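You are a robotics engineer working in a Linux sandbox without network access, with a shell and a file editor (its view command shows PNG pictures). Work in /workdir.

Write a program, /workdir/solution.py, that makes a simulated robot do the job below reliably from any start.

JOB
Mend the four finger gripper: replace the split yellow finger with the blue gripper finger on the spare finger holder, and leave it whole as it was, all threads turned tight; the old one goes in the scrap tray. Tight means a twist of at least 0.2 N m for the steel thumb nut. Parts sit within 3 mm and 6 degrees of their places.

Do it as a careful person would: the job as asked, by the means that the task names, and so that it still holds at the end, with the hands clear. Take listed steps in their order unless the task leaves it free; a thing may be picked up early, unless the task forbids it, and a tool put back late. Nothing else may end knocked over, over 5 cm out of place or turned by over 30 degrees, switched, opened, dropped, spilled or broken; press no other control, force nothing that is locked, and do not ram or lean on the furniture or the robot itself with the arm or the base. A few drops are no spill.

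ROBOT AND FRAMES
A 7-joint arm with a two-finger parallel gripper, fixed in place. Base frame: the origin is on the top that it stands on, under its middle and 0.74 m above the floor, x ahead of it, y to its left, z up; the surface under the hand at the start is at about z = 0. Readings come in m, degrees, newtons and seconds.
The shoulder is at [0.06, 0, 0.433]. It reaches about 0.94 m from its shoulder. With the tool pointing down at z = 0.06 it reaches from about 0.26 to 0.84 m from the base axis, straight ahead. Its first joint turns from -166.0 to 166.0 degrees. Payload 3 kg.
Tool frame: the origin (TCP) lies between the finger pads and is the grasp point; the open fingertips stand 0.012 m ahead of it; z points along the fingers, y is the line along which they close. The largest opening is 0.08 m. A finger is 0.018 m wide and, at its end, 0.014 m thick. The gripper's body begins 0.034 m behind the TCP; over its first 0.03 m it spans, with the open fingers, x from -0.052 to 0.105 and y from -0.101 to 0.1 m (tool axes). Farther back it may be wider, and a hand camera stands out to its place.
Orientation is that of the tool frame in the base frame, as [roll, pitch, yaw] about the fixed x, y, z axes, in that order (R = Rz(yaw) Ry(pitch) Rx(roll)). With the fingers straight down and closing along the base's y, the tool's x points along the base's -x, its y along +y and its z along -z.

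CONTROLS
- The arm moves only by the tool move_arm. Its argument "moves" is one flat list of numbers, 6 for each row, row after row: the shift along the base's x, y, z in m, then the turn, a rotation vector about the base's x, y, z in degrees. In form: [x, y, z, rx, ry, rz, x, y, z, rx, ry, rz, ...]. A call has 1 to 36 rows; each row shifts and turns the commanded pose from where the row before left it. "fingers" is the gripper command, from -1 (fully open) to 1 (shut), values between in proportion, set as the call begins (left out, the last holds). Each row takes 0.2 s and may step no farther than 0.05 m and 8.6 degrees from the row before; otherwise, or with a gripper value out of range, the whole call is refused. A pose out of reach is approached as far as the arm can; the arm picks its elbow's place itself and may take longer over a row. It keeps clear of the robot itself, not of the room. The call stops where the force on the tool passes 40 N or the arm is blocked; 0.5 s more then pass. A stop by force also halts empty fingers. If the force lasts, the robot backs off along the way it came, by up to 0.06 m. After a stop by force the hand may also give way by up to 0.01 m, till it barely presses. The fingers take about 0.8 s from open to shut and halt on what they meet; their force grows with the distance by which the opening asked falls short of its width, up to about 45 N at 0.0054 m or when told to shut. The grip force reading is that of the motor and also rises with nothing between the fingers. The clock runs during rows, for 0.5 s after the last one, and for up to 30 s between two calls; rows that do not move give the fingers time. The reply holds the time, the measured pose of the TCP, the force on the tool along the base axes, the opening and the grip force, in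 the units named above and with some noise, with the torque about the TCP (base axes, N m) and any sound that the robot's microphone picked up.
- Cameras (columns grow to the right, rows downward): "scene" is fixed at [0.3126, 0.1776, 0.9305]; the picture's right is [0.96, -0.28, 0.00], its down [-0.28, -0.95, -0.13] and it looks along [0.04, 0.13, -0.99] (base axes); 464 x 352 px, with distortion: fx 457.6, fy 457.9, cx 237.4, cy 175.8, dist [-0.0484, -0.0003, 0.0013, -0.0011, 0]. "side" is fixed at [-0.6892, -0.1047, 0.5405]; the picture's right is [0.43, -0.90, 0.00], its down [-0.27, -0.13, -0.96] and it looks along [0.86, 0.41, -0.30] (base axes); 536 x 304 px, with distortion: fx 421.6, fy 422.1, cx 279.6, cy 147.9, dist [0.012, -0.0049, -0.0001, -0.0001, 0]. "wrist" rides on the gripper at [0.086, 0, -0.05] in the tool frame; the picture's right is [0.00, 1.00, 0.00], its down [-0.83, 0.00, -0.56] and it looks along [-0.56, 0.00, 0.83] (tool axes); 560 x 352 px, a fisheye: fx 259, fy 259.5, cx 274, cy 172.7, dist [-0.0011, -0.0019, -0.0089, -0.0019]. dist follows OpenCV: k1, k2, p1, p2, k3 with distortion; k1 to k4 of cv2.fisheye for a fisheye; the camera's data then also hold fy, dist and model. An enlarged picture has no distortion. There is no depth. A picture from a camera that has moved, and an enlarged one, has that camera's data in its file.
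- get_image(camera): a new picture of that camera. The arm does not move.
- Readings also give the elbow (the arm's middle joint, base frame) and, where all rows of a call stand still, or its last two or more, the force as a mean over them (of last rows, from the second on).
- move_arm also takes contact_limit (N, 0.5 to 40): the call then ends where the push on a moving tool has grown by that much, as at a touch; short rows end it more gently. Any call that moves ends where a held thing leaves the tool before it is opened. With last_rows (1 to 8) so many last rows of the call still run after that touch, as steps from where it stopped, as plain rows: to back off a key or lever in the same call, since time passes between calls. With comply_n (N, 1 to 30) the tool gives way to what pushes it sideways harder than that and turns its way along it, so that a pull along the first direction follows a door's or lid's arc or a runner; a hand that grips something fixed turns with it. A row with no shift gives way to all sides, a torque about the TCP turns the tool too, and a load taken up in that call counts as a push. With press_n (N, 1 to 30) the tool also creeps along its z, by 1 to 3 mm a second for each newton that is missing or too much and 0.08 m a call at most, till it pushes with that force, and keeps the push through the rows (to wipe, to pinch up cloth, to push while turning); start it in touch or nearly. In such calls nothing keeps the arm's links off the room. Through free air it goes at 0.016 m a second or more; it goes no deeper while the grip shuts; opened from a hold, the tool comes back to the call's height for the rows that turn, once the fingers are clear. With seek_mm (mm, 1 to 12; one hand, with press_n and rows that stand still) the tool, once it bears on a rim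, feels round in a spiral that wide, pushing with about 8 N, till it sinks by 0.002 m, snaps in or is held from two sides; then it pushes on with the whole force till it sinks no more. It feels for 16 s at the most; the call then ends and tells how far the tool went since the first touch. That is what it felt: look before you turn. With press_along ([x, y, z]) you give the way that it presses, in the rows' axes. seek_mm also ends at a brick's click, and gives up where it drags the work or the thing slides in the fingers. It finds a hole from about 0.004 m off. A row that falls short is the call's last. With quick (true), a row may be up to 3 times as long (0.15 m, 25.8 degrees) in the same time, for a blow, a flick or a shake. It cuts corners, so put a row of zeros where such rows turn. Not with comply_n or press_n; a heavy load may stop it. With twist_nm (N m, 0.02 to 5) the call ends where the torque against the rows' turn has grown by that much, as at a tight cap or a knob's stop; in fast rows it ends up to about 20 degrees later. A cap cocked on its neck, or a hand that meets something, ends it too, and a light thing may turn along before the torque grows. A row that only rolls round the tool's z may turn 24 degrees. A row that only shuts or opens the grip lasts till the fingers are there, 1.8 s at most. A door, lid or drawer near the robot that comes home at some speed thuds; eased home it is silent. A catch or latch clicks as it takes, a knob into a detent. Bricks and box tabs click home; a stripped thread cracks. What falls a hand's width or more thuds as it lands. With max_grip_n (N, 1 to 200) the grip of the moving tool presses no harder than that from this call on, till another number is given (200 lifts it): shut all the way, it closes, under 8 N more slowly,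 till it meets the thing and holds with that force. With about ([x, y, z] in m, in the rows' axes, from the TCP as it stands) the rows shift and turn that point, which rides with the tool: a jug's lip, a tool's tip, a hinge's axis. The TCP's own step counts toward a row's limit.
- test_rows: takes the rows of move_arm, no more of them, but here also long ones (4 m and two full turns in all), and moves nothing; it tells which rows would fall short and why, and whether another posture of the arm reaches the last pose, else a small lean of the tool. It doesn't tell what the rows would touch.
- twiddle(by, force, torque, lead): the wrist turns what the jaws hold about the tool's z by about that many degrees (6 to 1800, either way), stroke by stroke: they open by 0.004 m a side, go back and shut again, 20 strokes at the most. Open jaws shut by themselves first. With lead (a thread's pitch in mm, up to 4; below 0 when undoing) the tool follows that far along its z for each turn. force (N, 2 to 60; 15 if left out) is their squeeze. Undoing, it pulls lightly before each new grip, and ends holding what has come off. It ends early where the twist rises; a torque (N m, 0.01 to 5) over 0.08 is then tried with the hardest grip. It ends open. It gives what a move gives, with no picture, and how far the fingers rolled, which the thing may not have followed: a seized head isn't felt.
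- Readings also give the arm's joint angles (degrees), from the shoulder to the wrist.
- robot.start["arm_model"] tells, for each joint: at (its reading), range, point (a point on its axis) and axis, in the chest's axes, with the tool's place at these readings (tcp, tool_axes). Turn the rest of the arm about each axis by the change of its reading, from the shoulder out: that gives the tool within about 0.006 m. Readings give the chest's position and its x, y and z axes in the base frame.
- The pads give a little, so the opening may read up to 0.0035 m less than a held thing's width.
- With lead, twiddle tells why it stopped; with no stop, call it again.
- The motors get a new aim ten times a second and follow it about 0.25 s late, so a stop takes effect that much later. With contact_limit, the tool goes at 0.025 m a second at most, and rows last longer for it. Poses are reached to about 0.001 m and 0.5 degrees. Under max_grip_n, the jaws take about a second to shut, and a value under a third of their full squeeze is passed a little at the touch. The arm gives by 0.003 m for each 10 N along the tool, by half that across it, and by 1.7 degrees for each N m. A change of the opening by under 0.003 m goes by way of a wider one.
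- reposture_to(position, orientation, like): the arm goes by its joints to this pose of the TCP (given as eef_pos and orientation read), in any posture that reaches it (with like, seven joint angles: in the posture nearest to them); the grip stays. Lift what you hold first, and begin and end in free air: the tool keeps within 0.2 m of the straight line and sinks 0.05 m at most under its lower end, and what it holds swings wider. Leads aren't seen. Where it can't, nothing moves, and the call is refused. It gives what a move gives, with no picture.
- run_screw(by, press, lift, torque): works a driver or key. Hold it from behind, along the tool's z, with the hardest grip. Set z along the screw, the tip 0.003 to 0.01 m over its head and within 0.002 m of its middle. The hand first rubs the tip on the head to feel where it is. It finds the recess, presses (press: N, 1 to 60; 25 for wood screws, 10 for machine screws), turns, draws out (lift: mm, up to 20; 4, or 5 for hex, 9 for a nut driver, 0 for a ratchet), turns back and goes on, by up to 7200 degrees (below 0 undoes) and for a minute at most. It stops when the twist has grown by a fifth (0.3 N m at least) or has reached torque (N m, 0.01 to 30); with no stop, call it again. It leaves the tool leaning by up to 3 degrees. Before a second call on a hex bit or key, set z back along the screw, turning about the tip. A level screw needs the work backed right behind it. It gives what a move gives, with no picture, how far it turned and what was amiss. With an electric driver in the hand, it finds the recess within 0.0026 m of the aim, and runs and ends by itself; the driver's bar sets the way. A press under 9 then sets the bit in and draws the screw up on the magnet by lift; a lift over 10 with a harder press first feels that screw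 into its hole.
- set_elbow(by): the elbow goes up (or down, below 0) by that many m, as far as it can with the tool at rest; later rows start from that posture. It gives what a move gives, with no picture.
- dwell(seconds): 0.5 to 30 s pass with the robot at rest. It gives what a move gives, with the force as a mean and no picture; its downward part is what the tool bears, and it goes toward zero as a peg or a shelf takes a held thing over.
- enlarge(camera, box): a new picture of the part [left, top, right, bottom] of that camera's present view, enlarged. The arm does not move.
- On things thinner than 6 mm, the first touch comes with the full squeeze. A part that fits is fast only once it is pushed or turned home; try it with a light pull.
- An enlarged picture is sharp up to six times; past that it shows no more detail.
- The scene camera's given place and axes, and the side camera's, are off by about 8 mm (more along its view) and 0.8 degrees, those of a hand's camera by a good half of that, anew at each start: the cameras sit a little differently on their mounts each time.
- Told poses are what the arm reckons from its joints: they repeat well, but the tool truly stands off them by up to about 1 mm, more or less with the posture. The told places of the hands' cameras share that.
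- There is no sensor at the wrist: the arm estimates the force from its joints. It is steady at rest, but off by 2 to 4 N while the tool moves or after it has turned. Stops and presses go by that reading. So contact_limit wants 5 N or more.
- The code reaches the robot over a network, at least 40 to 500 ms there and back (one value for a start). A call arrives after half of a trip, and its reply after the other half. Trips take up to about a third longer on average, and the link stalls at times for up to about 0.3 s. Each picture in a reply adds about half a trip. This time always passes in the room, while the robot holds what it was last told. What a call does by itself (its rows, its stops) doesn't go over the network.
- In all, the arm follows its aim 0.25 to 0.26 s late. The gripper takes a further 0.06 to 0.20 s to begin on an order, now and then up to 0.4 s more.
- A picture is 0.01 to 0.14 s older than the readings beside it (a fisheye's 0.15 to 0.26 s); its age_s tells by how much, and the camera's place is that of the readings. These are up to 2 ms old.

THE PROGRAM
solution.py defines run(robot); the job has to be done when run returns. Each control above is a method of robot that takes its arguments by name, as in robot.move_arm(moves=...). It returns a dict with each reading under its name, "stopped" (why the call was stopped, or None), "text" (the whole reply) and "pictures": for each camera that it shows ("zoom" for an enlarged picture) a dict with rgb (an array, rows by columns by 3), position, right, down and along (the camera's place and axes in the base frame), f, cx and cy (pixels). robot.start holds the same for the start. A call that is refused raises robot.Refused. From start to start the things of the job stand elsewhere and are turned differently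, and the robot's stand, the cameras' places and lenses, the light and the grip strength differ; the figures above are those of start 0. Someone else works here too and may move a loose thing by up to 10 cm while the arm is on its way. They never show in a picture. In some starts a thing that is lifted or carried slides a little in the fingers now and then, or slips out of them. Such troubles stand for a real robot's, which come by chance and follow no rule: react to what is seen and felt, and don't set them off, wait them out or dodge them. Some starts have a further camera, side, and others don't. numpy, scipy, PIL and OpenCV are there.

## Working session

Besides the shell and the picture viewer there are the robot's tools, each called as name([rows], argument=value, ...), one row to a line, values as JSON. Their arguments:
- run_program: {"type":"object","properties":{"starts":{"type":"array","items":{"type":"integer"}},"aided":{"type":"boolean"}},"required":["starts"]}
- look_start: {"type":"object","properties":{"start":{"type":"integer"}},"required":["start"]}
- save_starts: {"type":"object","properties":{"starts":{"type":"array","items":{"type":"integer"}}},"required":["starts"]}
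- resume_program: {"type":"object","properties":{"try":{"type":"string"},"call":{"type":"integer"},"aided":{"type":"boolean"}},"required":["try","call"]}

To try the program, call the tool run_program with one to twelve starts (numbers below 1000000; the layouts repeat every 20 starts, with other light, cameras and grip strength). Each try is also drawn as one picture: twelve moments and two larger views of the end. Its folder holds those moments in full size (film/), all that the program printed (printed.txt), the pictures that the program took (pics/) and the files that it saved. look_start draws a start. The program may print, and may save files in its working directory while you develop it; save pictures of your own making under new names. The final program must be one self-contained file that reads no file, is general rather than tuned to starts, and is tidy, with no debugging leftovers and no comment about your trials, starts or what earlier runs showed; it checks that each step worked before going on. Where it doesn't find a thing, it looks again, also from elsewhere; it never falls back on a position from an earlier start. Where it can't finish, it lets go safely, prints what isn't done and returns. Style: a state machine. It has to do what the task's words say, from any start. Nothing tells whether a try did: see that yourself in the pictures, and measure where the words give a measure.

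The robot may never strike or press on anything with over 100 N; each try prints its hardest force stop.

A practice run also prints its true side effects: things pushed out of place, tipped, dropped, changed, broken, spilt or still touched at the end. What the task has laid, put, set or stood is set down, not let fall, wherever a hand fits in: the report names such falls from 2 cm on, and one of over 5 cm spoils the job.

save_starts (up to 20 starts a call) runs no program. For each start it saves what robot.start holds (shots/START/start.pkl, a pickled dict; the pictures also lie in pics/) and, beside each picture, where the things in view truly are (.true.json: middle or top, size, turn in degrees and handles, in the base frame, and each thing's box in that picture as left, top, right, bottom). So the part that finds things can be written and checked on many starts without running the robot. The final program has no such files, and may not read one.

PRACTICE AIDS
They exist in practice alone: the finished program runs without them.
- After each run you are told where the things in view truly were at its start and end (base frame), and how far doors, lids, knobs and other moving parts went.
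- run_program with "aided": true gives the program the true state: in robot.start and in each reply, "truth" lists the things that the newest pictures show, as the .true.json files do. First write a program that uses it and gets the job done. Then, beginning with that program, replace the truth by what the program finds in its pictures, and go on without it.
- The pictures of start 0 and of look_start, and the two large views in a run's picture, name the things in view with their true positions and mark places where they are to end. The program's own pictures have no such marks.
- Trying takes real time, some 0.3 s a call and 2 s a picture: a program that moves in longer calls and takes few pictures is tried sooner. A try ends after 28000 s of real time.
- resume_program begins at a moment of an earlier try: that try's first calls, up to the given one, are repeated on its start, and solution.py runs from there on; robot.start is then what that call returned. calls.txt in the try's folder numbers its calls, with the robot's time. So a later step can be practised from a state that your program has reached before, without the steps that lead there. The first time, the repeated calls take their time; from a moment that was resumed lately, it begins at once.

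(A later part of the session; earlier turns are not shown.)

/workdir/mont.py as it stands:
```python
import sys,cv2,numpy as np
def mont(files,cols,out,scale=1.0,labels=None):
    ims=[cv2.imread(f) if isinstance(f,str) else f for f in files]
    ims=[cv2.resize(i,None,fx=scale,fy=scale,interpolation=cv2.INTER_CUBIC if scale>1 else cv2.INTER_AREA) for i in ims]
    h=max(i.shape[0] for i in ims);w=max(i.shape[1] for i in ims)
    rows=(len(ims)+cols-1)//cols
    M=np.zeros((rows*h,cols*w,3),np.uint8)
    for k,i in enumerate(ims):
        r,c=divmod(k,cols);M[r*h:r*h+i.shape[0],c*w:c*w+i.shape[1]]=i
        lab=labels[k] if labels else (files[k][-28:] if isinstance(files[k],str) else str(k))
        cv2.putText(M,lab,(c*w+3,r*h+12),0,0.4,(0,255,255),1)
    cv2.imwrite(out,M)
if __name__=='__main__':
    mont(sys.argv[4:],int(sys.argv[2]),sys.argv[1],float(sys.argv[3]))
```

```bash
cd /workdir; cat src/30_shapes.py src/40_vision.py
```

```text
# ---------------------------------------------------------------- shapes

def oblong(x, y, corner=0.0, middle=(0, 0)):
    """Outline of a rectangle with half sides x and y and rounded corners."""
    angles = np.radians([a + b for a in (0, 90, 180, 270) for b in ((0, 30, 60, 90) if corner else (45,))])
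    signs = np.repeat([(1, 1), (-1, 1), (-1, -1), (1, -1)], len(angles) // 4, axis=0)
    return middle + signs * (x - corner, y - corner) + corner * np.c_[np.cos(angles), np.sin(angles)]


def circle(radius, middle=(0, 0), count=24):
    angles = np.linspace(0, 2 * np.pi, count, endpoint=False)
    return middle + radius * np.c_[np.cos(angles), np.sin(angles)]


def level(outline, *heights):
    """The outline laid at each height: an edge, or the corners of a prism."""
    return np.vstack([np.c_[outline, np.full(len(outline), z)] for z in heights])


def box(xs, ys, zs):
    return np.array([(x, y, z) for x in xs for y in ys for z in zs])


class Shape:
    """Convex solids, with the sharp edges and round flanks by which a camera can tell their pose."""

    def __init__(self, solids, edges=(), flanks=(), spacing=0.002):
        hulls = [ConvexHull(corners) for corners in solids]
        self.corners = [hull.points[hull.vertices] for hull in hulls]
        self.planes = [np.unique(hull.equations.round(6), axis=0) for hull in hulls]
        self.triangles = np.vstack([hull.points[hull.simplices] for hull in hulls])
        self.extent = np.vstack(self.corners).min(0), np.vstack(self.corners).max(0)
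        points, tangents = [np.zeros((0, 3))], [np.zeros((0, 3))]
        for loop in edges:
            for a, b in zip(loop, np.roll(loop, -1, 0)):
                count = int(max(1, round(np.linalg.norm(b - a) / spacing)))
                points.append(a + (b - a) * (np.arange(count)[:, None] + 0.5) / count)
                tangents.append(np.tile(unit(b - a), (count, 1)))
        self.edges, self.tangents = np.vstack(points), np.vstack(tangents)
        self.flanks = np.vstack([np.zeros((0, 6)), *flanks])

    def cloud(self, spacing):
        """Points spread over the surface."""
        points = []
        for a, b, c in self.triangles:
            count = int(max(np.linalg.norm([b - a, c - a, c - b], axis=1)) / spacing) + 1
            i, j = np.array([(i, j) for i in range(count + 1) for j in range(count + 1 - i)]).T / count
            points.append(a + i[:, None] * (b - a) + j[:, None] * (c - a))
        points = np.vstack(points)
        spread = points[np.unique(np.round(points / spacing), axis=0, return_index=True)[1]]
        return np.vstack([spread, *self.corners])

    def gap(self, points, within=0.03):
        """Least distance from the points to the shape, up to `within`; below 0 inside."""
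        near = points[((points > self.extent[0] - within) & (points < self.extent[1] + within)).all(1)]
        return min((near @ planes[:, :3].T + planes[:, 3]).max(1).min(initial=within) for planes in self.planes)

    def hides(self, points, eye, slack):
        """Which points lie behind the shape, grown by `slack`, as seen from the eye."""
        hidden = np.zeros(len(points), bool)
        for planes in self.planes:
            height = points @ planes[:, :3].T + planes[:, 3] - slack
            rise = (eye - points) @ planes[:, :3].T + 1e-12
            crossing = -height / rise
            hidden |= np.where(rise < 0, crossing, 0).max(1, initial=0) < np.where(rise > 0, crossing, 1).min(1, initial=1)
        return hidden


def flank(outline, *heights):
    """Outermost points of an upright round wall, each with its outward normal."""
    normals = circle(1.0, count=60)
    points = level(outline[np.argmax(normals @ outline.T, 1)], *heights)
    return np.hstack([points, level(normals, *np.zeros(len(heights)))])


def cross_outline(length, corner):
    block, bar = oblong(0.040, 0.045, 0.006), oblong(length, 0.017, corner)
    quarter = np.vstack([bar[:4], [(0.040, 0.017)], block[:4]])
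    half = np.vstack([quarter, quarter[::-1] * (-1, 1)])
    return np.vstack([half, -half]), block, bar


# The gripper to be mended, in its own frame: x along the studs' line, z up from the table.
SLOTS = [(x, y) for x in (-0.020, 0.020) for y in (-0.025, 0.025)]
STUDS = [(-0.068, 0.0), (0.068, 0.0)]
POCKET_Z, BODY_Z, PLATE_Z, SPACER_Z, NUT_Z, STUD_Z = 0.066, 0.072, 0.076, 0.085, 0.0975, 0.103


def make_plate():
    outline, block, bar = cross_outline(0.102, 0.006)
    holes = [oblong(0.0115, 0.0096, middle=(x, 1.008 * y)) for x, y in SLOTS]
    holes += [circle(0.0045, stud, 12) for stud in STUDS]
    return Shape([level(part, -0.004, 0.004) for part in (block, bar)],
                 [level(loop, z) for loop in [outline, *holes] for z in (-0.004, 0.004)], spacing=0.003)


def make_body():
    outline, block, bar = cross_outline(0.080, 0.008)
    solids = [level(block, 0.05, BODY_Z), level(bar, 0.05, BODY_Z), level(circle(0.04, count=12), 0, 0.05),
              box((-0.047, 0.047), (-0.047, 0.047), (0, 0.012)), box((-0.018, -0.002), (0, 0.058), (0.015, 0.04))]
    pockets = [oblong(0.0135, 0.0135, middle=slot) for slot in SLOTS]
    return Shape(solids, [level(loop, BODY_Z) for loop in [outline, *pockets]])


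def make_finger():
    """Standing on its flange, the bellows towards +x."""
    def section(z, count):
        front, side = (np.interp(z, (0.012, 0.055, 0.092), sizes) for sizes in ((0.0087, 0.0083, 0.0048), (0.0105, 0.0101, 0.0075)))
        angles = np.linspace(-np.pi / 2, np.pi / 2, count)
        belly = np.c_[(front + 0.002) * np.cos(angles) - 0.002, side * np.sin(angles)]
        return np.vstack([(-0.008, 0.0004 - side), belly, (-0.008, side - 0.0004)])

    corner = np.array([(0.013, 0.008), (0.0118, 0.0118), (0.008, 0.013)])
    flange = np.vstack([apply(yawed(turn), level(corner, 0))[:, :2] for turn in (0, 90, 180, 270)])
    stem = [level(section(z, 7), z) for z in (0.006, 0.055, 0.094)] + [level(oblong(0.004, 0.004, middle=(-0.004, 0)), 0.098)]
    beads = [flank(section(z, 41), z - 0.001, z + 0.001) for z in np.linspace(0.0118, 0.0923, 8)]
    return Shape([level(flange, 0, 0.006), np.vstack(stem)], [level(flange, 0), level(flange, 0.006)], beads)


PLATE, BODY, FINGER = make_plate(), make_body(), make_finger()
STUD = Shape([level(circle(0.004, count=12), BODY_Z, STUD_Z)], [level(circle(0.003, count=12), STUD_Z)],
             [flank(circle(0.004, count=60), *np.linspace(0.083, 0.1, 6))])
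NUT = Shape([level(circle(0.0128, count=12), -0.0035, 0.0075), level(circle(0.008, count=12), -0.0075, 0)],
            [level(circle(radius), z) for radius, z in ((0.0121, 0.0075), (0.005, 0.0075), (0.0128, -0.0035), (0.008, -0.0075))],
            [flank(circle(0.0128, count=60), -0.002, 0.002, 0.006)])
SPACER = Shape([level(circle(0.01, count=12), -0.005, 0.005)],
               [level(circle(radius), side * z) for radius, z in ((0.01, 0.0042), (0.0045, 0.005)) for side in (-1, 1)],
               [flank(circle(0.01, count=60), -0.002, 0.002)])
TRAY = Shape([level(oblong(0.075, 0.055, 0.008), 0, 0.03)], [level(oblong(0.075, 0.055, 0.008), 0.03)], spacing=0.006)

# The robot's own hand, in the tool frame; a jaw is given for the opening 0.
PALM = Shape([box((-0.019, 0.019), (-0.102, 0.102), (-0.034, -0.06)), box((-0.03, 0.03), (-0.102, 0.102), (-0.06, -0.105)),
              box((-0.053, -0.02), (-0.016, 0.016), (-0.044, -0.082)), box((0.074, 0.106), (-0.015, 0.015), (-0.042, -0.075)),
              np.vstack([box((0.02, 0.03), (-0.012, 0.012), (-0.085, -0.105)), box((0.075, 0.09), (-0.012, 0.012), (-0.06, -0.08))]),
              level(circle(0.052, count=12), -0.1, -0.2)])
JAW = Shape([box((-0.009, 0.009), (0, 0.014), (-0.012, 0.012)),
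             np.vstack([box((-0.009, 0.009), (0.004, 0.015), (-0.008,)), box((-0.0105, 0.0105), (0.01, 0.029), (-0.034,))])])


# ---------------------------------------------------------------- pictures

class View:
    """A picture with its camera. `mount` corrects the camera's told pose, in the camera's own axes."""

    def __init__(self, picture, mount=np.eye(4)):
        self.rgb = np.asarray(picture["rgb"])
        self.size = np.array(self.rgb.shape[1::-1])
        self.told = pose(picture["position"])
        axes = np.array([picture["right"], picture["down"], picture["along"]]).T
        self.told[:3, :3] = Rotation.from_matrix(axes).as_matrix()
        self.frame = self.told @ mount
        self.focal = np.array([picture["f"], picture.get("fy", picture["f"])])
        self.centre = np.array([picture["cx"], picture["cy"]])
        self.fisheye = picture.get("model") == "fisheye"
        self.lens = np.array(picture.get("dist", np.zeros(5)), float)
        self.screens = []
        self.blurs = {}

    @property
    def eye(self):
        return self.frame[:3, 3]

    def project(self, points):
        x, y, z = np.moveaxis((points - self.eye) @ self.frame[:3, :3], -1, 0)
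        radius = np.hypot(x, y) + 1e-12
        angle = np.minimum(np.arctan2(radius, z), 1.4 if self.fisheye else 1.0)
        if self.fisheye:
            length = angle * np.polyval([*self.lens[::-1], 1], angle ** 2)
        else:
            length = np.tan(angle) * np.polyval([*self.lens[1::-1], 1], np.tan(angle) ** 2)
        return np.stack([x, y], -1) * (length / radius)[..., None] * self.focal + self.centre

    def shows(self, pixels, border=3):
        inside = ((pixels > border) & (pixels < self.size - 1 - border)).all(-1)
        if self.fisheye:
            inside &= np.linalg.norm(pixels - self.centre, axis=-1) < self.focal[0]
        return inside

    def hidden(self, points, screens, slack):
        hidden = np.zeros(len(points), bool)
        for shape, place in screens:
            back = inverse(place)
            hidden |= shape.hides(apply(back, points), apply(back, self.eye), slack)
        return hidden

    def blurred(self, sigma):
        key = round(2 * np.log2(max(sigma, 0.7)))
        if key not in self.blurs:
            self.blurs[key] = cv2.GaussianBlur(np.sqrt(self.rgb.astype(np.float32) + 10), (0, 0), 2 ** (key / 2))
        return self.blurs[key]


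def sample(image, pixels):
    grid = pixels.reshape(len(pixels), -1, 2).astype(np.float32)
    values = cv2.remap(image, grid, None, cv2.INTER_LINEAR, borderMode=cv2.BORDER_REPLICATE)
    return values.reshape(pixels.shape[:-1] + image.shape[2:])


def visible_edges(view, things, screens):
    """Points on the edges and outlines of the things that the view shows, with their directions."""
    points, tangents = [], []
    for shape, place in things:
        flanks, normals = apply(place, shape.flanks[:, :3]), shape.flanks[:, 3:] @ place[:3, :3].T
        rays = unit(flanks - view.eye)
        grazing = np.abs((rays * normals).sum(1)) < 0.06 * np.linalg.norm(np.cross(rays, place[:3, 2]), axis=1)
        points += [apply(place, shape.edges), flanks[grazing]]
        tangents += [shape.tangents @ place[:3, :3].T, unit(np.cross(rays, normals)[grazing])]
    points, tangents = np.vstack(points), np.vstack(tangents)
    keep = view.shows(view.project(points)) & (np.abs((unit(points - view.eye) * tangents).sum(1)) < 0.95)
    points, tangents = points[keep], tangents[keep]
    keep = ~view.hidden(points, things, -0.0005) & ~view.hidden(points, screens, -0.0003) & ~view.hidden(points, view.screens, 0.001)
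    return points[keep], tangents[keep]


OFFSETS = np.linspace(-1, 1, 41)


def edge_profiles(view, things, screens, origin, reach):
    """For each edge point, the contrast found across it within `reach`, and how the point answers to
    a shift and turn of the things (6 columns) and of the camera (6 columns)."""
    points, tangents = visible_edges(view, things, screens)
    if len(points) < 2:
        return np.zeros((0, len(OFFSETS))), np.zeros((0, 12)), np.zeros(0)
    across = unit(np.cross(tangents, points - view.eye))
    pixels = view.project(points)
    lengthwise = unit(view.project(points + 1e-4 * tangents) - pixels)
    normal = lengthwise[:, ::-1] * (1, -1)
    scale = ((view.project(points + 1e-4 * across) - pixels) * normal).sum(1) / 1e-4
    blur = max(0.7, np.median(np.abs(scale)) * reach / 20)
    line = pixels[:, None] + (scale * reach)[:, None, None] * OFFSETS[:, None] * normal[:, None]
    image, step, side = view.blurred(blur), blur * normal[:, None], 2 * blur * lengthwise[:, None]
    change = sum(sample(image, line + k * side + step) - sample(image, line + k * side - step) for k in (-1, 0, 1)) / 3
    drift = (sample(image, line + side / 2) - sample(image, line - side / 2))
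    contrast = np.maximum(np.linalg.norm(change, axis=2) - np.linalg.norm(drift, axis=2), 0) * view.shows(line)
    axes = view.frame[:3, :3]
    answer = np.hstack([across, np.cross(points - origin, across), -across @ axes, -np.cross(points - view.eye, across) @ axes])
    answer[:, [3, 4, 5, 9, 10, 11]] *= np.pi / 180
    return contrast, answer, 1 / np.abs(scale)


def best_shift(contrast, answer, reach):
    """The change, in units of its likely size, that lays the most edge points on edges."""
    strength = np.pad(contrast / (contrast + 1.0), ((0, 0), (1, 1)))
    rows, random = np.arange(len(strength)), np.random.default_rng(0)
    tries = np.vstack([np.zeros(answer.shape[1]), random.uniform(-1, 1, (2500, answer.shape[1]))])
    for spread in (0.2, 0.1, 0.05, 0.02):
        columns = np.clip(np.rint((tries @ answer.T / reach + 1) * (len(OFFSETS) - 1) / 2) + 1, 0, len(OFFSETS) + 1)
        score = strength[rows, columns.astype(int)].mean(1) * (1 - 0.03 * (tries ** 2).sum(1))
        best = tries[np.argsort(-score)[:20]]
        tries = np.vstack([best, np.repeat(best, 30, 0) + spread * random.normal(size=(600, answer.shape[1]))])
    return best[0]


def nearest_edges(contrast, reach):
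    """How far from each point the likeliest edge lies, and how clear it is."""
    peaks = (contrast[:, 1:-1] > contrast[:, :-2]) & (contrast[:, 1:-1] >= contrast[:, 2:])
    clear = peaks * contrast[:, 1:-1] / (contrast[:, 1:-1] + 0.4)
    column = np.argmax(clear * np.exp(-2 * OFFSETS[1:-1] ** 2), 1)
    rows = np.arange(len(contrast))
    before, at, after = (contrast[rows, column + k] for k in (0, 1, 2))
    between_samples = np.clip((after - before) / (2 * (2 * at - before - after) + 1e-9), -0.5, 0.5)
    return reach * (OFFSETS[column + 1] + between_samples * (OFFSETS[1] - OFFSETS[0])), clear[rows, column]


def fit(parts, place, views, doubt, screens=(), camera_doubt=(0, 0)):
    """Pose at which the edges of the parts (shapes with poses relative to `place`) match the views.

    `doubt` tells how far `place` may be off along and about the base axes (m, degrees); with
    `camera_doubt` the camera's mount is corrected too. Also gives the share of the edges that was found.
    """
    doubt = np.r_[doubt, np.repeat(camera_doubt, 3)]
    free, total = doubt > 0, np.zeros(np.count_nonzero(doubt))
    reach, searched = None, 0
    for remaining in range(7, -1, -1):
        things = [(shape, place @ offset) for shape, offset in parts]

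        def measure(distance):
            found = [edge_profiles(view, things, screens, place[:3, 3], distance) for view in views]
            contrast, answer, pixel = (np.concatenate(column) for column in zip(*found))
            return contrast, answer[:, free] * doubt[free], pixel

        if reach is None:
            _, answer, pixel = measure(0.002)
            if len(answer) < 12:
                return place, 0.0
            finest = max(0.0007, 2.5 * np.median(pixel))
            reach = first = max(finest, 1.2 * np.percentile(np.linalg.norm(answer, axis=1), 90))
        contrast, answer, pixel = measure(reach)
        if len(answer) < 12:
            return place, 0.0
        distance, clear = nearest_edges(contrast, reach)
        noise = np.hypot(0.00015, 0.6 * pixel)
        if remaining == 0:
            return place, float(np.mean((clear > 0.45) & (np.abs(distance) < 2 * noise)))
        if searched < 2 and reach > 1.5 * finest:
            change = best_shift(contrast, answer * reach / first, reach) * reach / first
            searched += 1
        else:
            change = np.zeros(len(total))
            for _ in range(6):
                weight = clear ** 2 / (noise ** 2 + (distance - answer @ change) ** 2) / 4
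                normal = (answer.T * weight) @ answer + np.eye(len(total))
                change = np.linalg.solve(normal, (answer.T * weight) @ distance - total)
        total += change
        step = np.zeros(12)
        step[free] = change * doubt[free]
        place = pose(place[:3, 3] + step[:3], step[3:6]) @ pose(-place[:3, 3]) @ place
        for view in views:
            view.frame = view.frame @ pose(step[6:9], step[9:])
        reach = max(finest, reach / 2.5)
```

```bash
cd /workdir; cat dev/ov.py dev/arm0.py; cat t13.py; cat tr.py; cat t7.py | head -30; cat shots/0/pics/000_scene.true.json
```

```text
import pickle,glob,sys,time
from mont import mont
for f in sorted(glob.glob('src/*.py')): exec(open(f).read())
np.set_printoptions(precision=4,suppress=True,linewidth=200)
L=lambda f:pickle.load(open(f,'rb'))
def jaws(tool,op): return [(JAW,tool@yawed(a)@pose((0,op/2,0))) for a in (0,180)]
def VW(f,mount=np.eye(4)):
    p=L(f); v=View(p,mount); v.tool=p.get('tool'); v.opening=p.get('opening')
    if v.tool is not None and np.linalg.norm(v.eye-v.tool[:3,3])<0.15: v.screens=jaws(v.tool,v.opening)
    return v
def draw(v,things,screens=(),k=2,wire=(),crop=None):
    im=cv2.resize(np.ascontiguousarray(v.rgb[...,::-1]),None,fx=k,fy=k,interpolation=cv2.INTER_CUBIC)
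    if things:
        P,T=visible_edges(v,things,screens)
        for p in v.project(P): cv2.circle(im,tuple(int(x) for x in np.round(((p+0.5)*k-0.5)*8)),10,(255,0,255),-1,cv2.LINE_AA,3)
    for sh,pl in wire:
        for c in sh.corners:
            h=cv2.convexHull(np.round((v.project(apply(pl,c))+0.5)*k).astype(np.int32)); cv2.polylines(im,[h],True,(0,255,255),1,cv2.LINE_AA)
    if crop:
        c=((v.project(P).min(0)+v.project(P).max(0))/2*k).astype(int); x,y=np.clip(c-crop//2,0,np.maximum(np.array(im.shape[1::-1])-crop,0)); im=im[y:y+crop,x:x+crop]
    return im
def slot(i): return yawed(90*np.sign(SLOTS[i][1]),(*SLOTS[i],POCKET_Z))
import pickle
U=np.array([1,1,0])/2**.5; V=np.array([-1,1,0])/2**.5; Z=UP
np.set_printoptions(precision=4,suppress=True,linewidth=200)
class A0:
    def __init__(s,robot,C):
        s.r=robot; s.C=np.array(C,float); s.read(robot.start)
        st=robot.start if 'arm_model' in robot.start else None
        s.k=Kinematics(st or {'arm_model':AM,'chest position':[0,0,0.433]})
    def read(s,l):
        s.last=l; s.T=pose(l['eef_pos']); s.T[:3,:3]=Rotation.from_euler('xyz',l['orientation'],degrees=True).as_matrix(); s.q=np.array(l['joint angles'],float); return l
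    def show(s,tag=''):
        l=s.last; print(tag,'t',l['t'],'p',l['eef_pos'],'o',l['orientation'],'F',l['wrist_force'],'T',l['ft_torque'],'op',l['opening'],'g',l['grasp_force'],'j',l['joint angles'],(l['stopped'] or '')[:90],[ (k,v) for k,v in l.items() if 'sound' in k or 'hear' in k])
    def rows(s,R,**kw):
        R=list(R)
        while R:
            s.read(s.r.move_arm(moves=[float(x) for r in R[:36] for x in r],**kw)); R=R[36:]
            if s.last['stopped']:
                if 'as much as was asked' not in s.last['stopped']: print('  STOP',s.last['t'],s.last['eef_pos'],s.last['opening'],s.last['stopped'][:200],[l for l in s.last['text'].split('\n') if 'sound' in l or 'hear' in l])
                break
        return s.last['stopped']
    def go(s,*Ts,stride=0.03,hold=0,pre=0,**kw):
        P=[s.T]+along([s.T,*Ts],stride,8); R=[]
        for a,b in zip(P,P[1:]): R.append(list(np.round(b[:3,3],4)-np.round(a[:3,3],4))+list(difference(a,b)[1]))
        return s.rows([[0]*6]*pre+R+[[0]*6]*hold,**kw)
    def settle(s,T):
        for i in range(3):
            d,w=difference(s.T,T)
            if np.abs(d).max()<0.0003 and np.abs(w).max()<0.2: break
            s.go(T,hold=1)
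    def grip(s,w,**kw): return s.rows([[0]*6]*2,fingers=float(np.clip(1-w/0.04,-1,1)),**kw)
    def health(s,Q,steps):
        h=np.full(len(Q),99.)
        for T in steps:
            N,ok=s.k.solve(Q,T,2); _,P,_=s.k.forward(N)
            h=np.minimum.reduce([h,s.k.margin(N),np.where(ok,99,-99),25-np.abs(N-Q).max(1),((P[:,2:4]-s.C)@V+0.2).min(1)*250,(np.linalg.norm(P[:,2:4,:2]-[-0.17,0.175],axis=2).min(1)-0.08)*250]); Q=N
        return h,Q
    def prepare(s,poses):
        steps=along(poses,0.02,6); h,_=s.health(s.q[None],between(s.T,poses[0],0.02,6)+steps)
        if h[0]>8: s.go(poses[0]); return
        Q=s.k.postures(poses[0]); H,_=s.health(Q,steps); i=np.argmax(np.minimum(H,15)-0.01*np.abs(Q-s.q).max(1)); print('reposture',h,H[i],Q[i].round())
        o=Rotation.from_matrix(poses[0][:3,:3]).as_euler('xyz',degrees=True)
        s.read(s.r.reposture_to(position=poses[0][:3,3].tolist(),orientation=o.tolist(),like=Q[i].tolist())); s.show('reposted')
    def save(s,name,pic):
        pic=dict(pic,tool=s.T,opening=s.last['opening']); pickle.dump(pic,open(name+'.pkl','wb')); cv2.imwrite(name+'.png',pic['rgb'][...,::-1]); return pic
    def look(s,name,cam='wrist'):
        r=s.r.get_image(camera=cam); s.last=dict(s.last,truth=r.get('truth')); return s.save(name,r['pictures'][cam])
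    def zoom(s,name,box,cam='wrist'):
        H,W={'wrist':(352,560),'side':(304,536),'scene':(352,464)}[cam]; box=np.clip(box,0,[W,H,W,H])
        r=s.r.enlarge(camera=cam,box=[int(b) for b in box]); s.last=dict(s.last,truth=r.get('truth')); return s.save(name,r['pictures']['zoom'])
    def at(s,name,P,rad,cam='wrist'):
        if cam=='wrist':
            X=apply(inverse(s.T),P)-[0.086,0,-0.05]; X=np.array([X[1],-0.83*X[0]-0.56*X[2],-0.56*X[0]+0.83*X[2]]); r=np.hypot(X[0],X[1]); t=np.arctan2(r,X[2]); u,v=259*t*X[:2]/r+[274,173]; h=259*rad/np.linalg.norm(X)
        else:
            p=s.side; X=np.array([p['right'],p['down'],p['along']])@(P-p['position']); u,v=p['f']*X[:2]/X[2]+[p['cx'],p['cy']]; h=p['f']*rad/X[2]
        return s.zoom(name,[u-h,v-h,u+h,v+h],cam)
    def tru(s,name,near):
        T=[t for t in s.last.get('truth') or [] if name in t['name'] and 'centre' in t]
        T.sort(key=lambda t:np.linalg.norm(np.array(t['centre'])-near))
        return (T[0]['centre'],T[0]['yaw'],T[0]['tilt']) if T else None
AM= {'at': [79.89, -0.99, 2.11, 137.64, 0.06, 43.34, 81.97], 'range': [[-164.0, 164.0], [-99.0, 99.0], [-164.0, 164.0], [6.0, 174.0], [-164.0, 164.0], [-33.0, 179.0], [-209.0, 119.0]], 'point': [[0.06, 0.0, 0.0], [0.06, 0.0, 0.0], [0.059, -0.0054, 0.316], [0.0705, 0.0763, 0.3174], [0.1157, 0.3967, 0.0948], [0.1157, 0.3967, 0.0948], [0.1281, 0.4838, -0.0122]], 'axis': [[0.0, 0.0, 1.0], [-0.9845, 0.1756, 0.0], [-0.003, -0.0171, 0.9999], [-0.9903, 0.1393, -0.0006], [0.0961, 0.6797, -0.7272], [-0.9901, 0.14, 0.0001], [-0.0001, 0.0001, -1.0]], 'slides': [False, False, False, False, False, False, False], 'tcp': [0.128, 0.4839, -0.1122], 'tool_axes': [[-1.0, 0.0003, 0.0001], [0.0003, 1.0, 0.0001], [-0.0001, 0.0001, -1.0]]}
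exec(open('dev/ov.py').read())
def tint(rgb):
    x=np.log(cv2.GaussianBlur(rgb.astype(np.float32),(0,0),0.8)+6); return np.dstack([x[...,0]-x[...,1],x[...,2]-x[...,1]])
ims=[];pl=np.zeros((700,700,3),np.uint8)
for s in range(20):
    st=L(f'shots/{s}/start.pkl'); rgb=st['pictures']['wrist']['rgb']; t=tint(rgb); ok=rgb.max(2)>25
    g=ok&(t[...,0]<-0.12)&(t[...,1]<-0.0)&(t[...,1]>-0.4); ref=np.median(t[g],0); print(s,ref,t[g].std(0),g.mean().round(2))
    d=t-ref
    for (a,b),c in zip(d[ok][::7],rgb[ok][::7]):
        x,y=int(250+a*300),int(300-b*300)
        if 0<=x<700 and 0<=y<700: pl[y,x]=c[::-1]
    if s%2==0 or s in(13,17):
        m=np.zeros_like(rgb); m[...,1]=np.clip(255-np.linalg.norm(d,axis=2)*1000,0,255); m[...,2]=255*(np.linalg.norm(d,axis=2)<0.1); ims+= [rgb[...,::-1].copy(),m]
for k in range(-5,15): cv2.circle(pl,(250+30*k,300),1,(255,255,255),-1); cv2.circle(pl,(250,300+30*k-90),1,(255,255,255),-1)
mont(ims,4,'v/a.png',0.7,[str(i//2) for i in range(len(ims))]); cv2.imwrite('v/b.png',cv2.resize(cv2.dilate(pl,np.ones((2,2))),None,fx=1.3,fy=1.3))
import json,glob,pickle
for s in range(20):
    th={}
    for f in sorted(glob.glob(f'shots/{s}/pics/*.true.json')):
        for t in json.load(open(f))['things']:
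            th[(t['name'],tuple(t.get('centre',t.get('top'))))]=t
    st=pickle.load(open(f'shots/{s}/start.pkl','rb'))
    print('---',s,st['eef_pos'],st['orientation'],list(st['pictures']))
    for k,t in sorted(th.items()):
        print('  ',k[0],k[1],t['size'],t['yaw'],t.get('foot_top_z'))
import sys,json,glob; sys.path.insert(0,'dev')
from lib import *; from mont import mont
def truth(s):
    th={}
    for f in sorted(glob.glob(f'shots/{s}/pics/*.true.json')):
        for t in json.load(open(f))['things']:
            th[(t['name'],tuple(t.get('centre',t.get('top'))))]=t
    return th
if __name__=='__main__':
  ims=[];lab=[]
  res=0.0025;u0,u1,v0,v1=-0.55,0.45,-0.45,0.35
  for s in range(20):
    th=truth(s); C=[np.array(k[1]) for k in th if k[0]=='retainer plate'][0]*[1,1,0]
    st=pickle.load(open(f'shots/{s}/start.pkl','rb'));pic=st['pictures']['scene']
    uu,vv=np.meshgrid(np.arange(u0,u1,res),np.arange(v1,v0,-res))
    uv=project(pic,C+uu.reshape(-1,1)*U+vv.reshape(-1,1)*V).astype(np.float32).reshape(*uu.shape,2)
    im=cv2.remap(np.ascontiguousarray(pic['rgb'][...,::-1]),uv[...,0],uv[...,1],cv2.INTER_LINEAR)
    px=lambda P:(int(((P-C)@U-u0)/res),int((v1-(P-C)@V)/res))
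    for k,t in th.items():
        if k[0] in('mend scrap',):continue
        c=np.array(k[1]);a=np.radians(t['yaw']);e1=np.array([np.cos(a),np.sin(a),0])*t['size'][0]/2;e2=np.array([-np.sin(a),np.cos(a),0])*t['size'][1]/2
        cv2.polylines(im,[np.array([px(c+e1+e2),px(c+e1-e2),px(c-e1-e2),px(c-e1+e2)])],True,(255,0,255),1)
    cv2.circle(im,px(np.array([0.06,0,0])),int(0.26/res),(0,255,255),1);cv2.circle(im,px(np.array([0.06,0,0])),int(0.75/res),(0,255,255),1)
    cv2.polylines(im,[np.array([px(np.array([x,y,0])) for x,y in [(-.2,.22),(.145,.22),(.145,-.22),(-.2,-.22)]])],True,(0,128,255),1)
    ims.append(im);lab.append(str(s))
  mont(ims,4,'v/a.png',1,lab)
{"time_s": 0.0, "things": [{"name": "blue gripper finger", "centre": [0.262, 0.318, 0.115], "size": [0.026, 0.026, 0.098], "yaw": 135.0, "tilt": 0, "foot_top_z": [0.066, 0.164], "box": [181, 176, 196, 193]}, {"name": "blue gripper finger", "centre": [0.244, 0.136, 0.049], "size": [0.026, 0.026, 0.098], "yaw": -9.0, "tilt": 0, "foot_top_z": [0.0, 0.098], "box": [201, 274, 216, 290]}, {"name": "blue gripper finger", "centre": [0.297, 0.283, 0.115], "size": [0.026, 0.026, 0.098], "yaw": -45.0, "tilt": 0, "foot_top_z": [0.066, 0.164], "box": [203, 188, 220, 205]}, {"name": "blue gripper finger", "centre": [0.269, 0.255, 0.115], "size": [0.026, 0.026, 0.098], "yaw": -45.0, "tilt": 0, "foot_top_z": [0.066, 0.164], "box": [192, 208, 209, 225]}, {"name": "retainer plate", "centre": [0.265, 0.286, 0.076], "size": [0.204, 0.09, 0.008], "yaw": -135.0, "tilt": 0, "foot_top_z": [0.072, 0.08], "box": [160, 150, 229, 254]}, {"name": "red spacer", "centre": [0.217, 0.238, 0.085], "size": [0.02, 0.02, 0.01], "yaw": -135.0, "tilt": 0, "foot_top_z": [0.08, 0.09]}, {"name": "steel thumb nut", "centre": [0.313, 0.334, 0.097], "size":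 [0.026, 0.026, 0.015], "yaw": -135.0, "tilt": 0, "foot_top_z": [0.09, 0.105], "box": [205, 160, 220, 175]}, {"name": "steel thumb nut", "centre": [0.217, 0.238, 0.097], "size": [0.026, 0.026, 0.015], "yaw": -135.0, "tilt": 0, "foot_top_z": [0.09, 0.105], "box": [168, 227, 182, 241]}, {"name": "split yellow finger", "centre": [0.233, 0.29, 0.115], "size": [0.026, 0.026, 0.098], "yaw": 135.0, "tilt": 0, "foot_top_z": [0.066, 0.164], "box": [169, 196, 185, 212]}, {"name": "mend scrap", "top": [0.393, 0.389, 0.004], "size": [0.144, 0.104], "yaw": 142.0}, {"name": "scrap tray", "centre": [0.393, 0.389, 0.015], "size": [0.15, 0.11, 0.03], "yaw": 142.0, "tilt": 0, "foot_top_z": [0.0, 0.03], "box": [202, 100, 289, 176]}, {"name": "gripper leaflet", "centre": [0.464, 0.142, 0.133], "size": [0.42, 0.193, 0.265], "yaw": -138.0, "tilt": 0, "foot_top_z": [0.0, 0.265], "box": [218, 133, 449, 361]}]}
```

```bash
cd /workdir; python3 tr.py | head -150; python3 mont.py v/a.png 4 0.8 $(for s in 0 1 2 3 4 5 6 7 8 9 10 11; do echo shots/$s/pics/000_scene.png; done)
```

```text
--- 0 [0.2792, 0.3965, 0.3261] [-180.0, 0.0, 180.0] ['scene', 'wrist', 'side']
   blue gripper finger (0.244, 0.136, 0.049) [0.026, 0.026, 0.098] -9.0 [0.0, 0.098]
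   blue gripper finger (0.262, 0.318, 0.115) [0.026, 0.026, 0.098] 135.0 [0.066, 0.164]
   blue gripper finger (0.269, 0.255, 0.115) [0.026, 0.026, 0.098] -45.0 [0.066, 0.164]
   blue gripper finger (0.297, 0.283, 0.115) [0.026, 0.026, 0.098] -45.0 [0.066, 0.164]
   gripper leaflet (0.464, 0.142, 0.133) [0.42, 0.193, 0.265] -138.0 [0.0, 0.265]
   mend scrap (0.393, 0.389, 0.004) [0.144, 0.104] 142.0 None
   red spacer (0.217, 0.238, 0.085) [0.02, 0.02, 0.01] -135.0 [0.08, 0.09]
   retainer plate (0.265, 0.286, 0.076) [0.204, 0.09, 0.008] -135.0 [0.072, 0.08]
   scrap tray (0.393, 0.389, 0.015) [0.15, 0.11, 0.03] 142.0 [0.0, 0.03]
   split yellow finger (0.233, 0.29, 0.115) [0.026, 0.026, 0.098] 135.0 [0.066, 0.164]
   steel thumb nut (0.217, 0.238, 0.097) [0.026, 0.026, 0.015] -135.0 [0.09, 0.105]
   steel thumb nut (0.313, 0.334, 0.097) [0.026, 0.026, 0.015] -135.0 [0.09, 0.105]
--- 1 [0.3248, 0.3604, 0.3206] [180.0, -0.1, 179.9] ['scene', 'wrist', 'side']
   blue gripper finger (0.207, 0.304, 0.049) [0.026, 0.026, 0.098] 178.0 [0.0, 0.098]
   blue gripper finger (0.332, 0.247, 0.115) [0.026, 0.026, 0.098] 135.0 [0.066, 0.164]
   blue gripper finger (0.339, 0.184, 0.115) [0.026, 0.026, 0.098] -45.0 [0.066, 0.164]
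   blue gripper finger (0.368, 0.212, 0.115) [0.026, 0.026, 0.098] -45.0 [0.066, 0.164]
   gripper leaflet (0.481, 0.005, 0.133) [0.42, 0.193, 0.265] -134.0 [0.0, 0.265]
   mend scrap (0.555, 0.407, 0.004) [0.144, 0.104] -135.0 None
   red spacer (0.288, 0.168, 0.085) [0.02, 0.02, 0.01] -135.0 [0.08, 0.09]
   red spacer (0.384, 0.264, 0.085) [0.02, 0.02, 0.01] -135.0 [0.08, 0.09]
   retainer plate (0.336, 0.216, 0.076) [0.204, 0.09, 0.008] -135.0 [0.072, 0.08]
   scrap tray (0.555, 0.407, 0.015) [0.15, 0.11, 0.03] -135.0 [0.0, 0.03]
   split yellow finger (0.304, 0.219, 0.115) [0.026, 0.026, 0.098] 135.0 [0.066, 0.164]
   steel thumb nut (0.288, 0.168, 0.097) [0.026, 0.026, 0.015] -135.0 [0.09, 0.105]
   steel thumb nut (0.384, 0.264, 0.097) [0.026, 0.026, 0.015] -135.0 [0.09, 0.105]
--- 2 [0.2467, 0.4185, 0.2867] [180.0, 0.0, -180.0] ['scene', 'wrist', 'side']
   blue gripper finger (0.193, 0.271, 0.049) [0.026, 0.026, 0.098] -39.0 [0.0, 0.098]
   blue gripper finger (0.403, 0.318, 0.115) [0.026, 0.026, 0.098] 135.0 [0.066, 0.164]
   blue gripper finger (0.41, 0.255, 0.115) [0.026, 0.026, 0.098] -45.0 [0.066, 0.164]
   blue gripper finger (0.438, 0.283, 0.115) [0.026, 0.026, 0.098] -45.0 [0.066, 0.164]
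   mend scrap (0.626, 0.477, 0.004) [0.144, 0.104] -135.0 None
   red spacer (0.359, 0.238, 0.085) [0.02, 0.02, 0.01] -135.0 [0.08, 0.09]
   red spacer (0.455, 0.334, 0.085) [0.02, 0.02, 0.01] -135.0 [0.08, 0.09]
   retainer plate (0.407, 0.286, 0.076) [0.204, 0.09, 0.008] -135.0 [0.072, 0.08]
   spare finger holder (0.166, 0.187, 0.007) [0.06, 0.06, 0.014] -135.0 [0.0, 0.014]
   split yellow finger (0.375, 0.29, 0.115) [0.026, 0.026, 0.098] 135.0 [0.066, 0.164]
   steel thumb nut (0.359, 0.238, 0.097) [0.026, 0.026, 0.015] -135.0 [0.09, 0.105]
   steel thumb nut (0.455, 0.334, 0.097) [0.026, 0.026, 0.015] -135.0 [0.09, 0.105]
--- 3 [0.3375, 0.416, 0.2834] [180.0, 0.0, -180.0] ['scene', 'wrist', 'side']
   blue gripper finger (0.332, 0.247, 0.115) [0.026, 0.026, 0.098] 135.0 [0.066, 0.164]
   blue gripper finger (0.339, 0.184, 0.115) [0.026, 0.026, 0.098] -45.0 [0.066, 0.164]
   blue gripper finger (0.342, 0.106, 0.049) [0.026, 0.026, 0.098] 106.0 [0.0, 0.098]
   blue gripper finger (0.368, 0.212, 0.115) [0.026, 0.026, 0.098] -45.0 [0.066, 0.164]
   gripper leaflet (0.527, 0.063, 0.133) [0.42, 0.193, 0.265] -134.0 [0.0, 0.265]
   mend scrap (0.555, 0.407, 0.004) [0.144, 0.104] -135.0 None
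   red spacer (0.288, 0.168, 0.085) [0.02, 0.02, 0.01] -135.0 [0.08, 0.09]
   red spacer (0.384, 0.264, 0.085) [0.02, 0.02, 0.01] -135.0 [0.08, 0.09]
   retainer plate (0.336, 0.216, 0.076) [0.204, 0.09, 0.008] -135.0 [0.072, 0.08]
   scrap tray (0.555, 0.407, 0.015) [0.15, 0.11, 0.03] -135.0 [0.0, 0.03]
   split yellow finger (0.304, 0.219, 0.115) [0.026, 0.026, 0.098] 135.0 [0.066, 0.164]
   steel thumb nut (0.288, 0.168, 0.097) [0.026, 0.026, 0.015] -135.0 [0.09, 0.105]
   steel thumb nut (0.384, 0.264, 0.097) [0.026, 0.026, 0.015] -135.0 [0.09, 0.105]
--- 4 [0.4137, 0.1619, 0.3261] [179.9, 0.0, 179.9] ['scene', 'wrist', 'side']
   blue gripper finger (0.332, 0.247, 0.115) [0.026, 0.026, 0.098] 135.0 [0.066, 0.164]
   blue gripper finger (0.335, 0.348, 0.049) [0.026, 0.026, 0.098] 76.0 [0.0, 0.098]
   blue gripper finger (0.339, 0.184, 0.115) [0.026, 0.026, 0.098] -45.0 [0.066, 0.164]
   blue gripper finger (0.368, 0.212, 0.115) [0.026, 0.026, 0.098] -45.0 [0.066, 0.164]
   gripper leaflet (0.483, 0.043, 0.133) [0.42, 0.193, 0.265] -132.0 [0.0, 0.265]
   mend scrap (0.555, 0.407, 0.004) [0.144, 0.104] -135.0 None
   red spacer (0.288, 0.168, 0.085) [0.02, 0.02, 0.01] -135.0 [0.08, 0.09]
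   retainer plate (0.336, 0.216, 0.076) [0.204, 0.09, 0.008] -135.0 [0.072, 0.08]
   scrap tray (0.555, 0.407, 0.015) [0.15, 0.11, 0.03] -135.0 [0.0, 0.03]
   split yellow finger (0.304, 0.219, 0.115) [0.026, 0.026, 0.098] 135.0 [0.066, 0.164]
   steel thumb nut (0.288, 0.168, 0.097) [0.026, 0.026, 0.015] -135.0 [0.09, 0.105]
   steel thumb nut (0.384, 0.264, 0.097) [0.026, 0.026, 0.015] -135.0 [0.09, 0.105]
--- 5 [0.4172, 0.2475, 0.3599] [-180.0, 0.0, 180.0] ['scene', 'wrist', 'side']
   blue gripper finger (0.197, 0.221, 0.049) [0.026, 0.026, 0.098] -48.0 [0.0, 0.098]
   blue gripper finger (0.297, 0.354, 0.115) [0.026, 0.026, 0.098] 135.0 [0.066, 0.164]
   blue gripper finger (0.304, 0.29, 0.115) [0.026, 0.026, 0.098] -45.0 [0.066, 0.164]
   blue gripper finger (0.332, 0.318, 0.115) [0.026, 0.026, 0.098] -45.0 [0.066, 0.164]
   gripper leaflet (0.441, 0.147, 0.133) [0.42, 0.193, 0.265] -142.0 [0.0, 0.265]
   mend scrap (0.52, 0.513, 0.004) [0.144, 0.104] -135.0 None
   red spacer (0.252, 0.274, 0.085) [0.02, 0.02, 0.01] -135.0 [0.08, 0.09]
   red spacer (0.349, 0.37, 0.085) [0.02, 0.02, 0.01] -135.0 [0.08, 0.09]
   retainer plate (0.301, 0.322, 0.076) [0.204, 0.09, 0.008] -135.0 [0.072, 0.08]
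   split yellow finger (0.269, 0.325, 0.115) [0.026, 0.026, 0.098] 135.0 [0.066, 0.164]
   steel thumb nut (0.252, 0.274, 0.097) [0.026, 0.026, 0.015] -135.0 [0.09, 0.105]
   steel thumb nut (0.349, 0.37, 0.097) [0.026, 0.026, 0.015] -135.0 [0.09, 0.105]
--- 6 [0.4814, 0.0598, 0.2942] [180.0, 0.0, 179.9] ['scene', 'wrist', 'side']
   blue gripper finger (0.143, 0.3, 0.049) [0.026, 0.026, 0.098] -67.0 [0.0, 0.098]
   blue gripper finger (0.332, 0.318, 0.115) [0.026, 0.026, 0.098] 135.0 [0.066, 0.164]
   blue gripper finger (0.339, 0.255, 0.115) [0.026, 0.026, 0.098] -45.0 [0.066, 0.164]
   blue gripper finger (0.368, 0.283, 0.115) [0.026, 0.026, 0.098] -45.0 [0.066, 0.164]
   gripper leaflet (0.535, 0.143, 0.133) [0.42, 0.193, 0.265] -133.0 [0.0, 0.265]
   mend scrap (0.416, 0.395, 0.004) [0.144, 0.104] 152.0 None
   red spacer (0.288, 0.238, 0.085) [0.02, 0.02, 0.01] -135.0 [0.08, 0.09]
   red spacer (0.384, 0.334, 0.085) [0.02, 0.02, 0.01] -135.0 [0.08, 0.09]
   retainer plate (0.336, 0.286, 0.076) [0.204, 0.09, 0.008] -135.0 [0.072, 0.08]
   scrap tray (0.416, 0.395, 0.015) [0.15, 0.11, 0.03] 152.0 [0.0, 0.03]
   split yellow finger (0.304, 0.29, 0.115) [0.026, 0.026, 0.098] 135.0 [0.066, 0.164]
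   steel thumb nut (0.288, 0.238, 0.097) [0.026, 0.026, 0.015] -135.0 [0.09, 0.105]
   steel thumb nut (0.384, 0.334, 0.097) [0.026, 0.026, 0.015] -135.0 [0.09, 0.105]
   stock carton (0.292, -0.182, 0.035) [0.05, 0.055, 0.07] -136.0 [0.0, 0.07]
   stock carton (0.336, -0.138, 0.03) [0.05, 0.055, 0.06] -134.0 [0.0, 0.06]
   stock carton (0.76, 0.286, 0.035) [0.05, 0.055, 0.07] -138.0 [0.0, 0.07]
--- 7 [0.3543, 0.339, 0.3385] [-180.0, 0.0, 180.0] ['scene', 'wrist', 'side']
   blue gripper finger (0.222, 0.254, 0.049) [0.026, 0.026, 0.098] -160.0 [0.0, 0.098]
   blue gripper finger (0.368, 0.283, 0.115) [0.026, 0.026, 0.098] 135.0 [0.066, 0.164]
   blue gripper finger (0.375, 0.219, 0.115) [0.026, 0.026, 0.098] -45.0 [0.066, 0.164]
   blue gripper finger (0.403, 0.247, 0.115) [0.026, 0.026, 0.098] -45.0 [0.066, 0.164]
   gripper leaflet (0.547, 0.096, 0.133) [0.42, 0.193, 0.265] -134.0 [0.0, 0.265]
   mend scrap (0.482, 0.371, 0.004) [0.144, 0.104] -4.0 None
   red spacer (0.323, 0.203, 0.085) [0.02, 0.02, 0.01] -135.0 [0.08, 0.09]
   red spacer (0.419, 0.299, 0.085) [0.02, 0.02, 0.01] -135.0 [0.08, 0.09]
   retainer plate (0.371, 0.251, 0.076) [0.204, 0.09, 0.008] -135.0 [0.072, 0.08]
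   scrap tray (0.482, 0.371, 0.015) [0.15, 0.11, 0.03] -4.0 [0.0, 0.03]
   spare finger holder (0.131, 0.152, 0.007) [0.06, 0.06, 0.014] -135.0 [0.0, 0.014]
   split yellow finger (0.339, 0.255, 0.115) [0.026, 0.026, 0.098] 135.0 [0.066, 0.164]
   steel thumb nut (0.323, 0.203, 0.097) [0.026, 0.026, 0.015] -135.0 [0.09, 0.105]
   steel thumb nut (0.419, 0.299, 0.097) [0.026, 0.026, 0.015] -135.0 [0.09, 0.105]
--- 8 [0.1415, 0.5034, 0.3514] [180.0, 0.0, -180.0] ['scene', 'wrist', 'side']
   blue gripper finger (0.368, 0.354, 0.115) [0.026, 0.026, 0.098] 135.0 [0.066, 0.164]
   blue gripper finger (0.375, 0.29, 0.115) [0.026, 0.026, 0.098] -45.0 [0.066, 0.164]
   blue gripper finger (0.403, 0.318, 0.115) [0.026, 0.026, 0.098] -45.0 [0.066, 0.164]
   blue gripper finger (0.523, 0.401, 0.049) [0.026, 0.026, 0.098] 12.0 [0.0, 0.098]
   mend scrap (0.59, 0.513, 0.004) [0.144, 0.104] -135.0 None
   red spacer (0.323, 0.274, 0.085) [0.02, 0.02, 0.01] -135.0 [0.08, 0.09]
   red spacer (0.419, 0.37, 0.085) [0.02, 0.02, 0.01] -135.0 [0.08, 0.09]
   retainer plate (0.371, 0.322, 0.076) [0.204, 0.09, 0.008] -135.0 [0.072, 0.08]
   spare finger holder (0.131, 0.223, 0.007) [0.06, 0.06, 0.014] -135.0 [0.0, 0.014]
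   split yellow finger (0.339, 0.325, 0.115) [0.026, 0.026, 0.098] 135.0 [0.066, 0.164]
   steel thumb nut (0.323, 0.274, 0.097) [0.026, 0.026, 0.015] -135.0 [0.09, 0.105]
   steel thumb nut (0.419, 0.37, 0.097) [0.026, 0.026, 0.015] -135.0 [0.09, 0.105]
--- 9 [0.4091, 0.0387, 0.2928] [180.0, 0.1, 180.0] ['scene', 'wrist', 'side']
   blue gripper finger (0.17, 0.305, 0.049) [0.026, 0.026, 0.098] 74.0 [0.0, 0.098]
   blue gripper finger (0.332, 0.389, 0.115) [0.026, 0.026, 0.098] 135.0 [0.066, 0.164]
   blue gripper finger (0.339, 0.325, 0.115) [0.026, 0.026, 0.098] -45.0 [0.066, 0.164]
   blue gripper finger (0.368, 0.354, 0.115) [0.026, 0.026, 0.098] -45.0 [0.066, 0.164]
   gripper leaflet (0.51, 0.186, 0.133) [0.42, 0.193, 0.265] -135.0 [0.0, 0.265]
   mend scrap (0.455, 0.47, 0.004) [0.144, 0.104] -7.0 None
   red spacer (0.288, 0.309, 0.085) [0.02, 0.02, 0.01] -135.0 [0.08, 0.09]
   red spacer (0.384, 0.405, 0.085) [0.02, 0.02, 0.01] -135.0 [0.08, 0.09]
   retainer plate (0.336, 0.357, 0.076) [0.204, 0.09, 0.008] -135.0 [0.072, 0.08]
   split yellow finger (0.304, 0.361, 0.115) [0.026, 0.026, 0.098] 135.0 [0.066, 0.164]
   steel thumb nut (0.288, 0.309, 0.097) [0.026, 0.026, 0.015] -135.0 [0.09, 0.105]
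   steel thumb nut (0.384, 0.405, 0.097) [0.026, 0.026, 0.015] -135.0 [0.09, 0.105]
   stock carton (0.204, -0.199, 0.03) [0.05, 0.055, 0.06] -133.0 [0.0, 0.06]
   stock carton (0.248, -0.155, 0.025) [0.05, 0.055, 0.05] -138.0 [0.0, 0.05]
   stock carton (0.292, -0.111, 0.035) [0.05, 0.055, 0.07] -136.0 [0.0, 0.07]
   stock carton (0.336, -0.067, 0.03) [0.05, 0.055, 0.06] -134.0 [0.0, 0.06]
--- 10 [0.465, 0.3117, 0.2944] [180.0, 0.0, 180.0] ['scene', 'wrist', 'side']
   blue gripper finger (0.077, 0.275, 0.049) [0.026, 0.026, 0.098] -93.0 [0.0, 0.098]
   blue gripper finger (0.332, 0.318, 0.115) [0.026, 0.026, 0.098] 135.0 [0.066, 0.164]
   blue gripper finger (0.339, 0.255, 0.115) [0.026, 0.026, 0.098] -45.0 [0.066, 0.164]
   blue gripper finger (0.368, 0.283, 0.115) [0.026, 0.026, 0.098] -45.0 [0.066, 0.164]
   gripper leaflet (0.522, 0.127, 0.133) [0.42, 0.193, 0.265] -135.0 [0.0, 0.265]
   mend scrap (0.477, 0.361, 0.004) [0.144, 0.104] 147.0 None
   red spacer (0.288, 0.238, 0.085) [0.02, 0.02, 0.01] -135.0 [0.08, 0.09]
```

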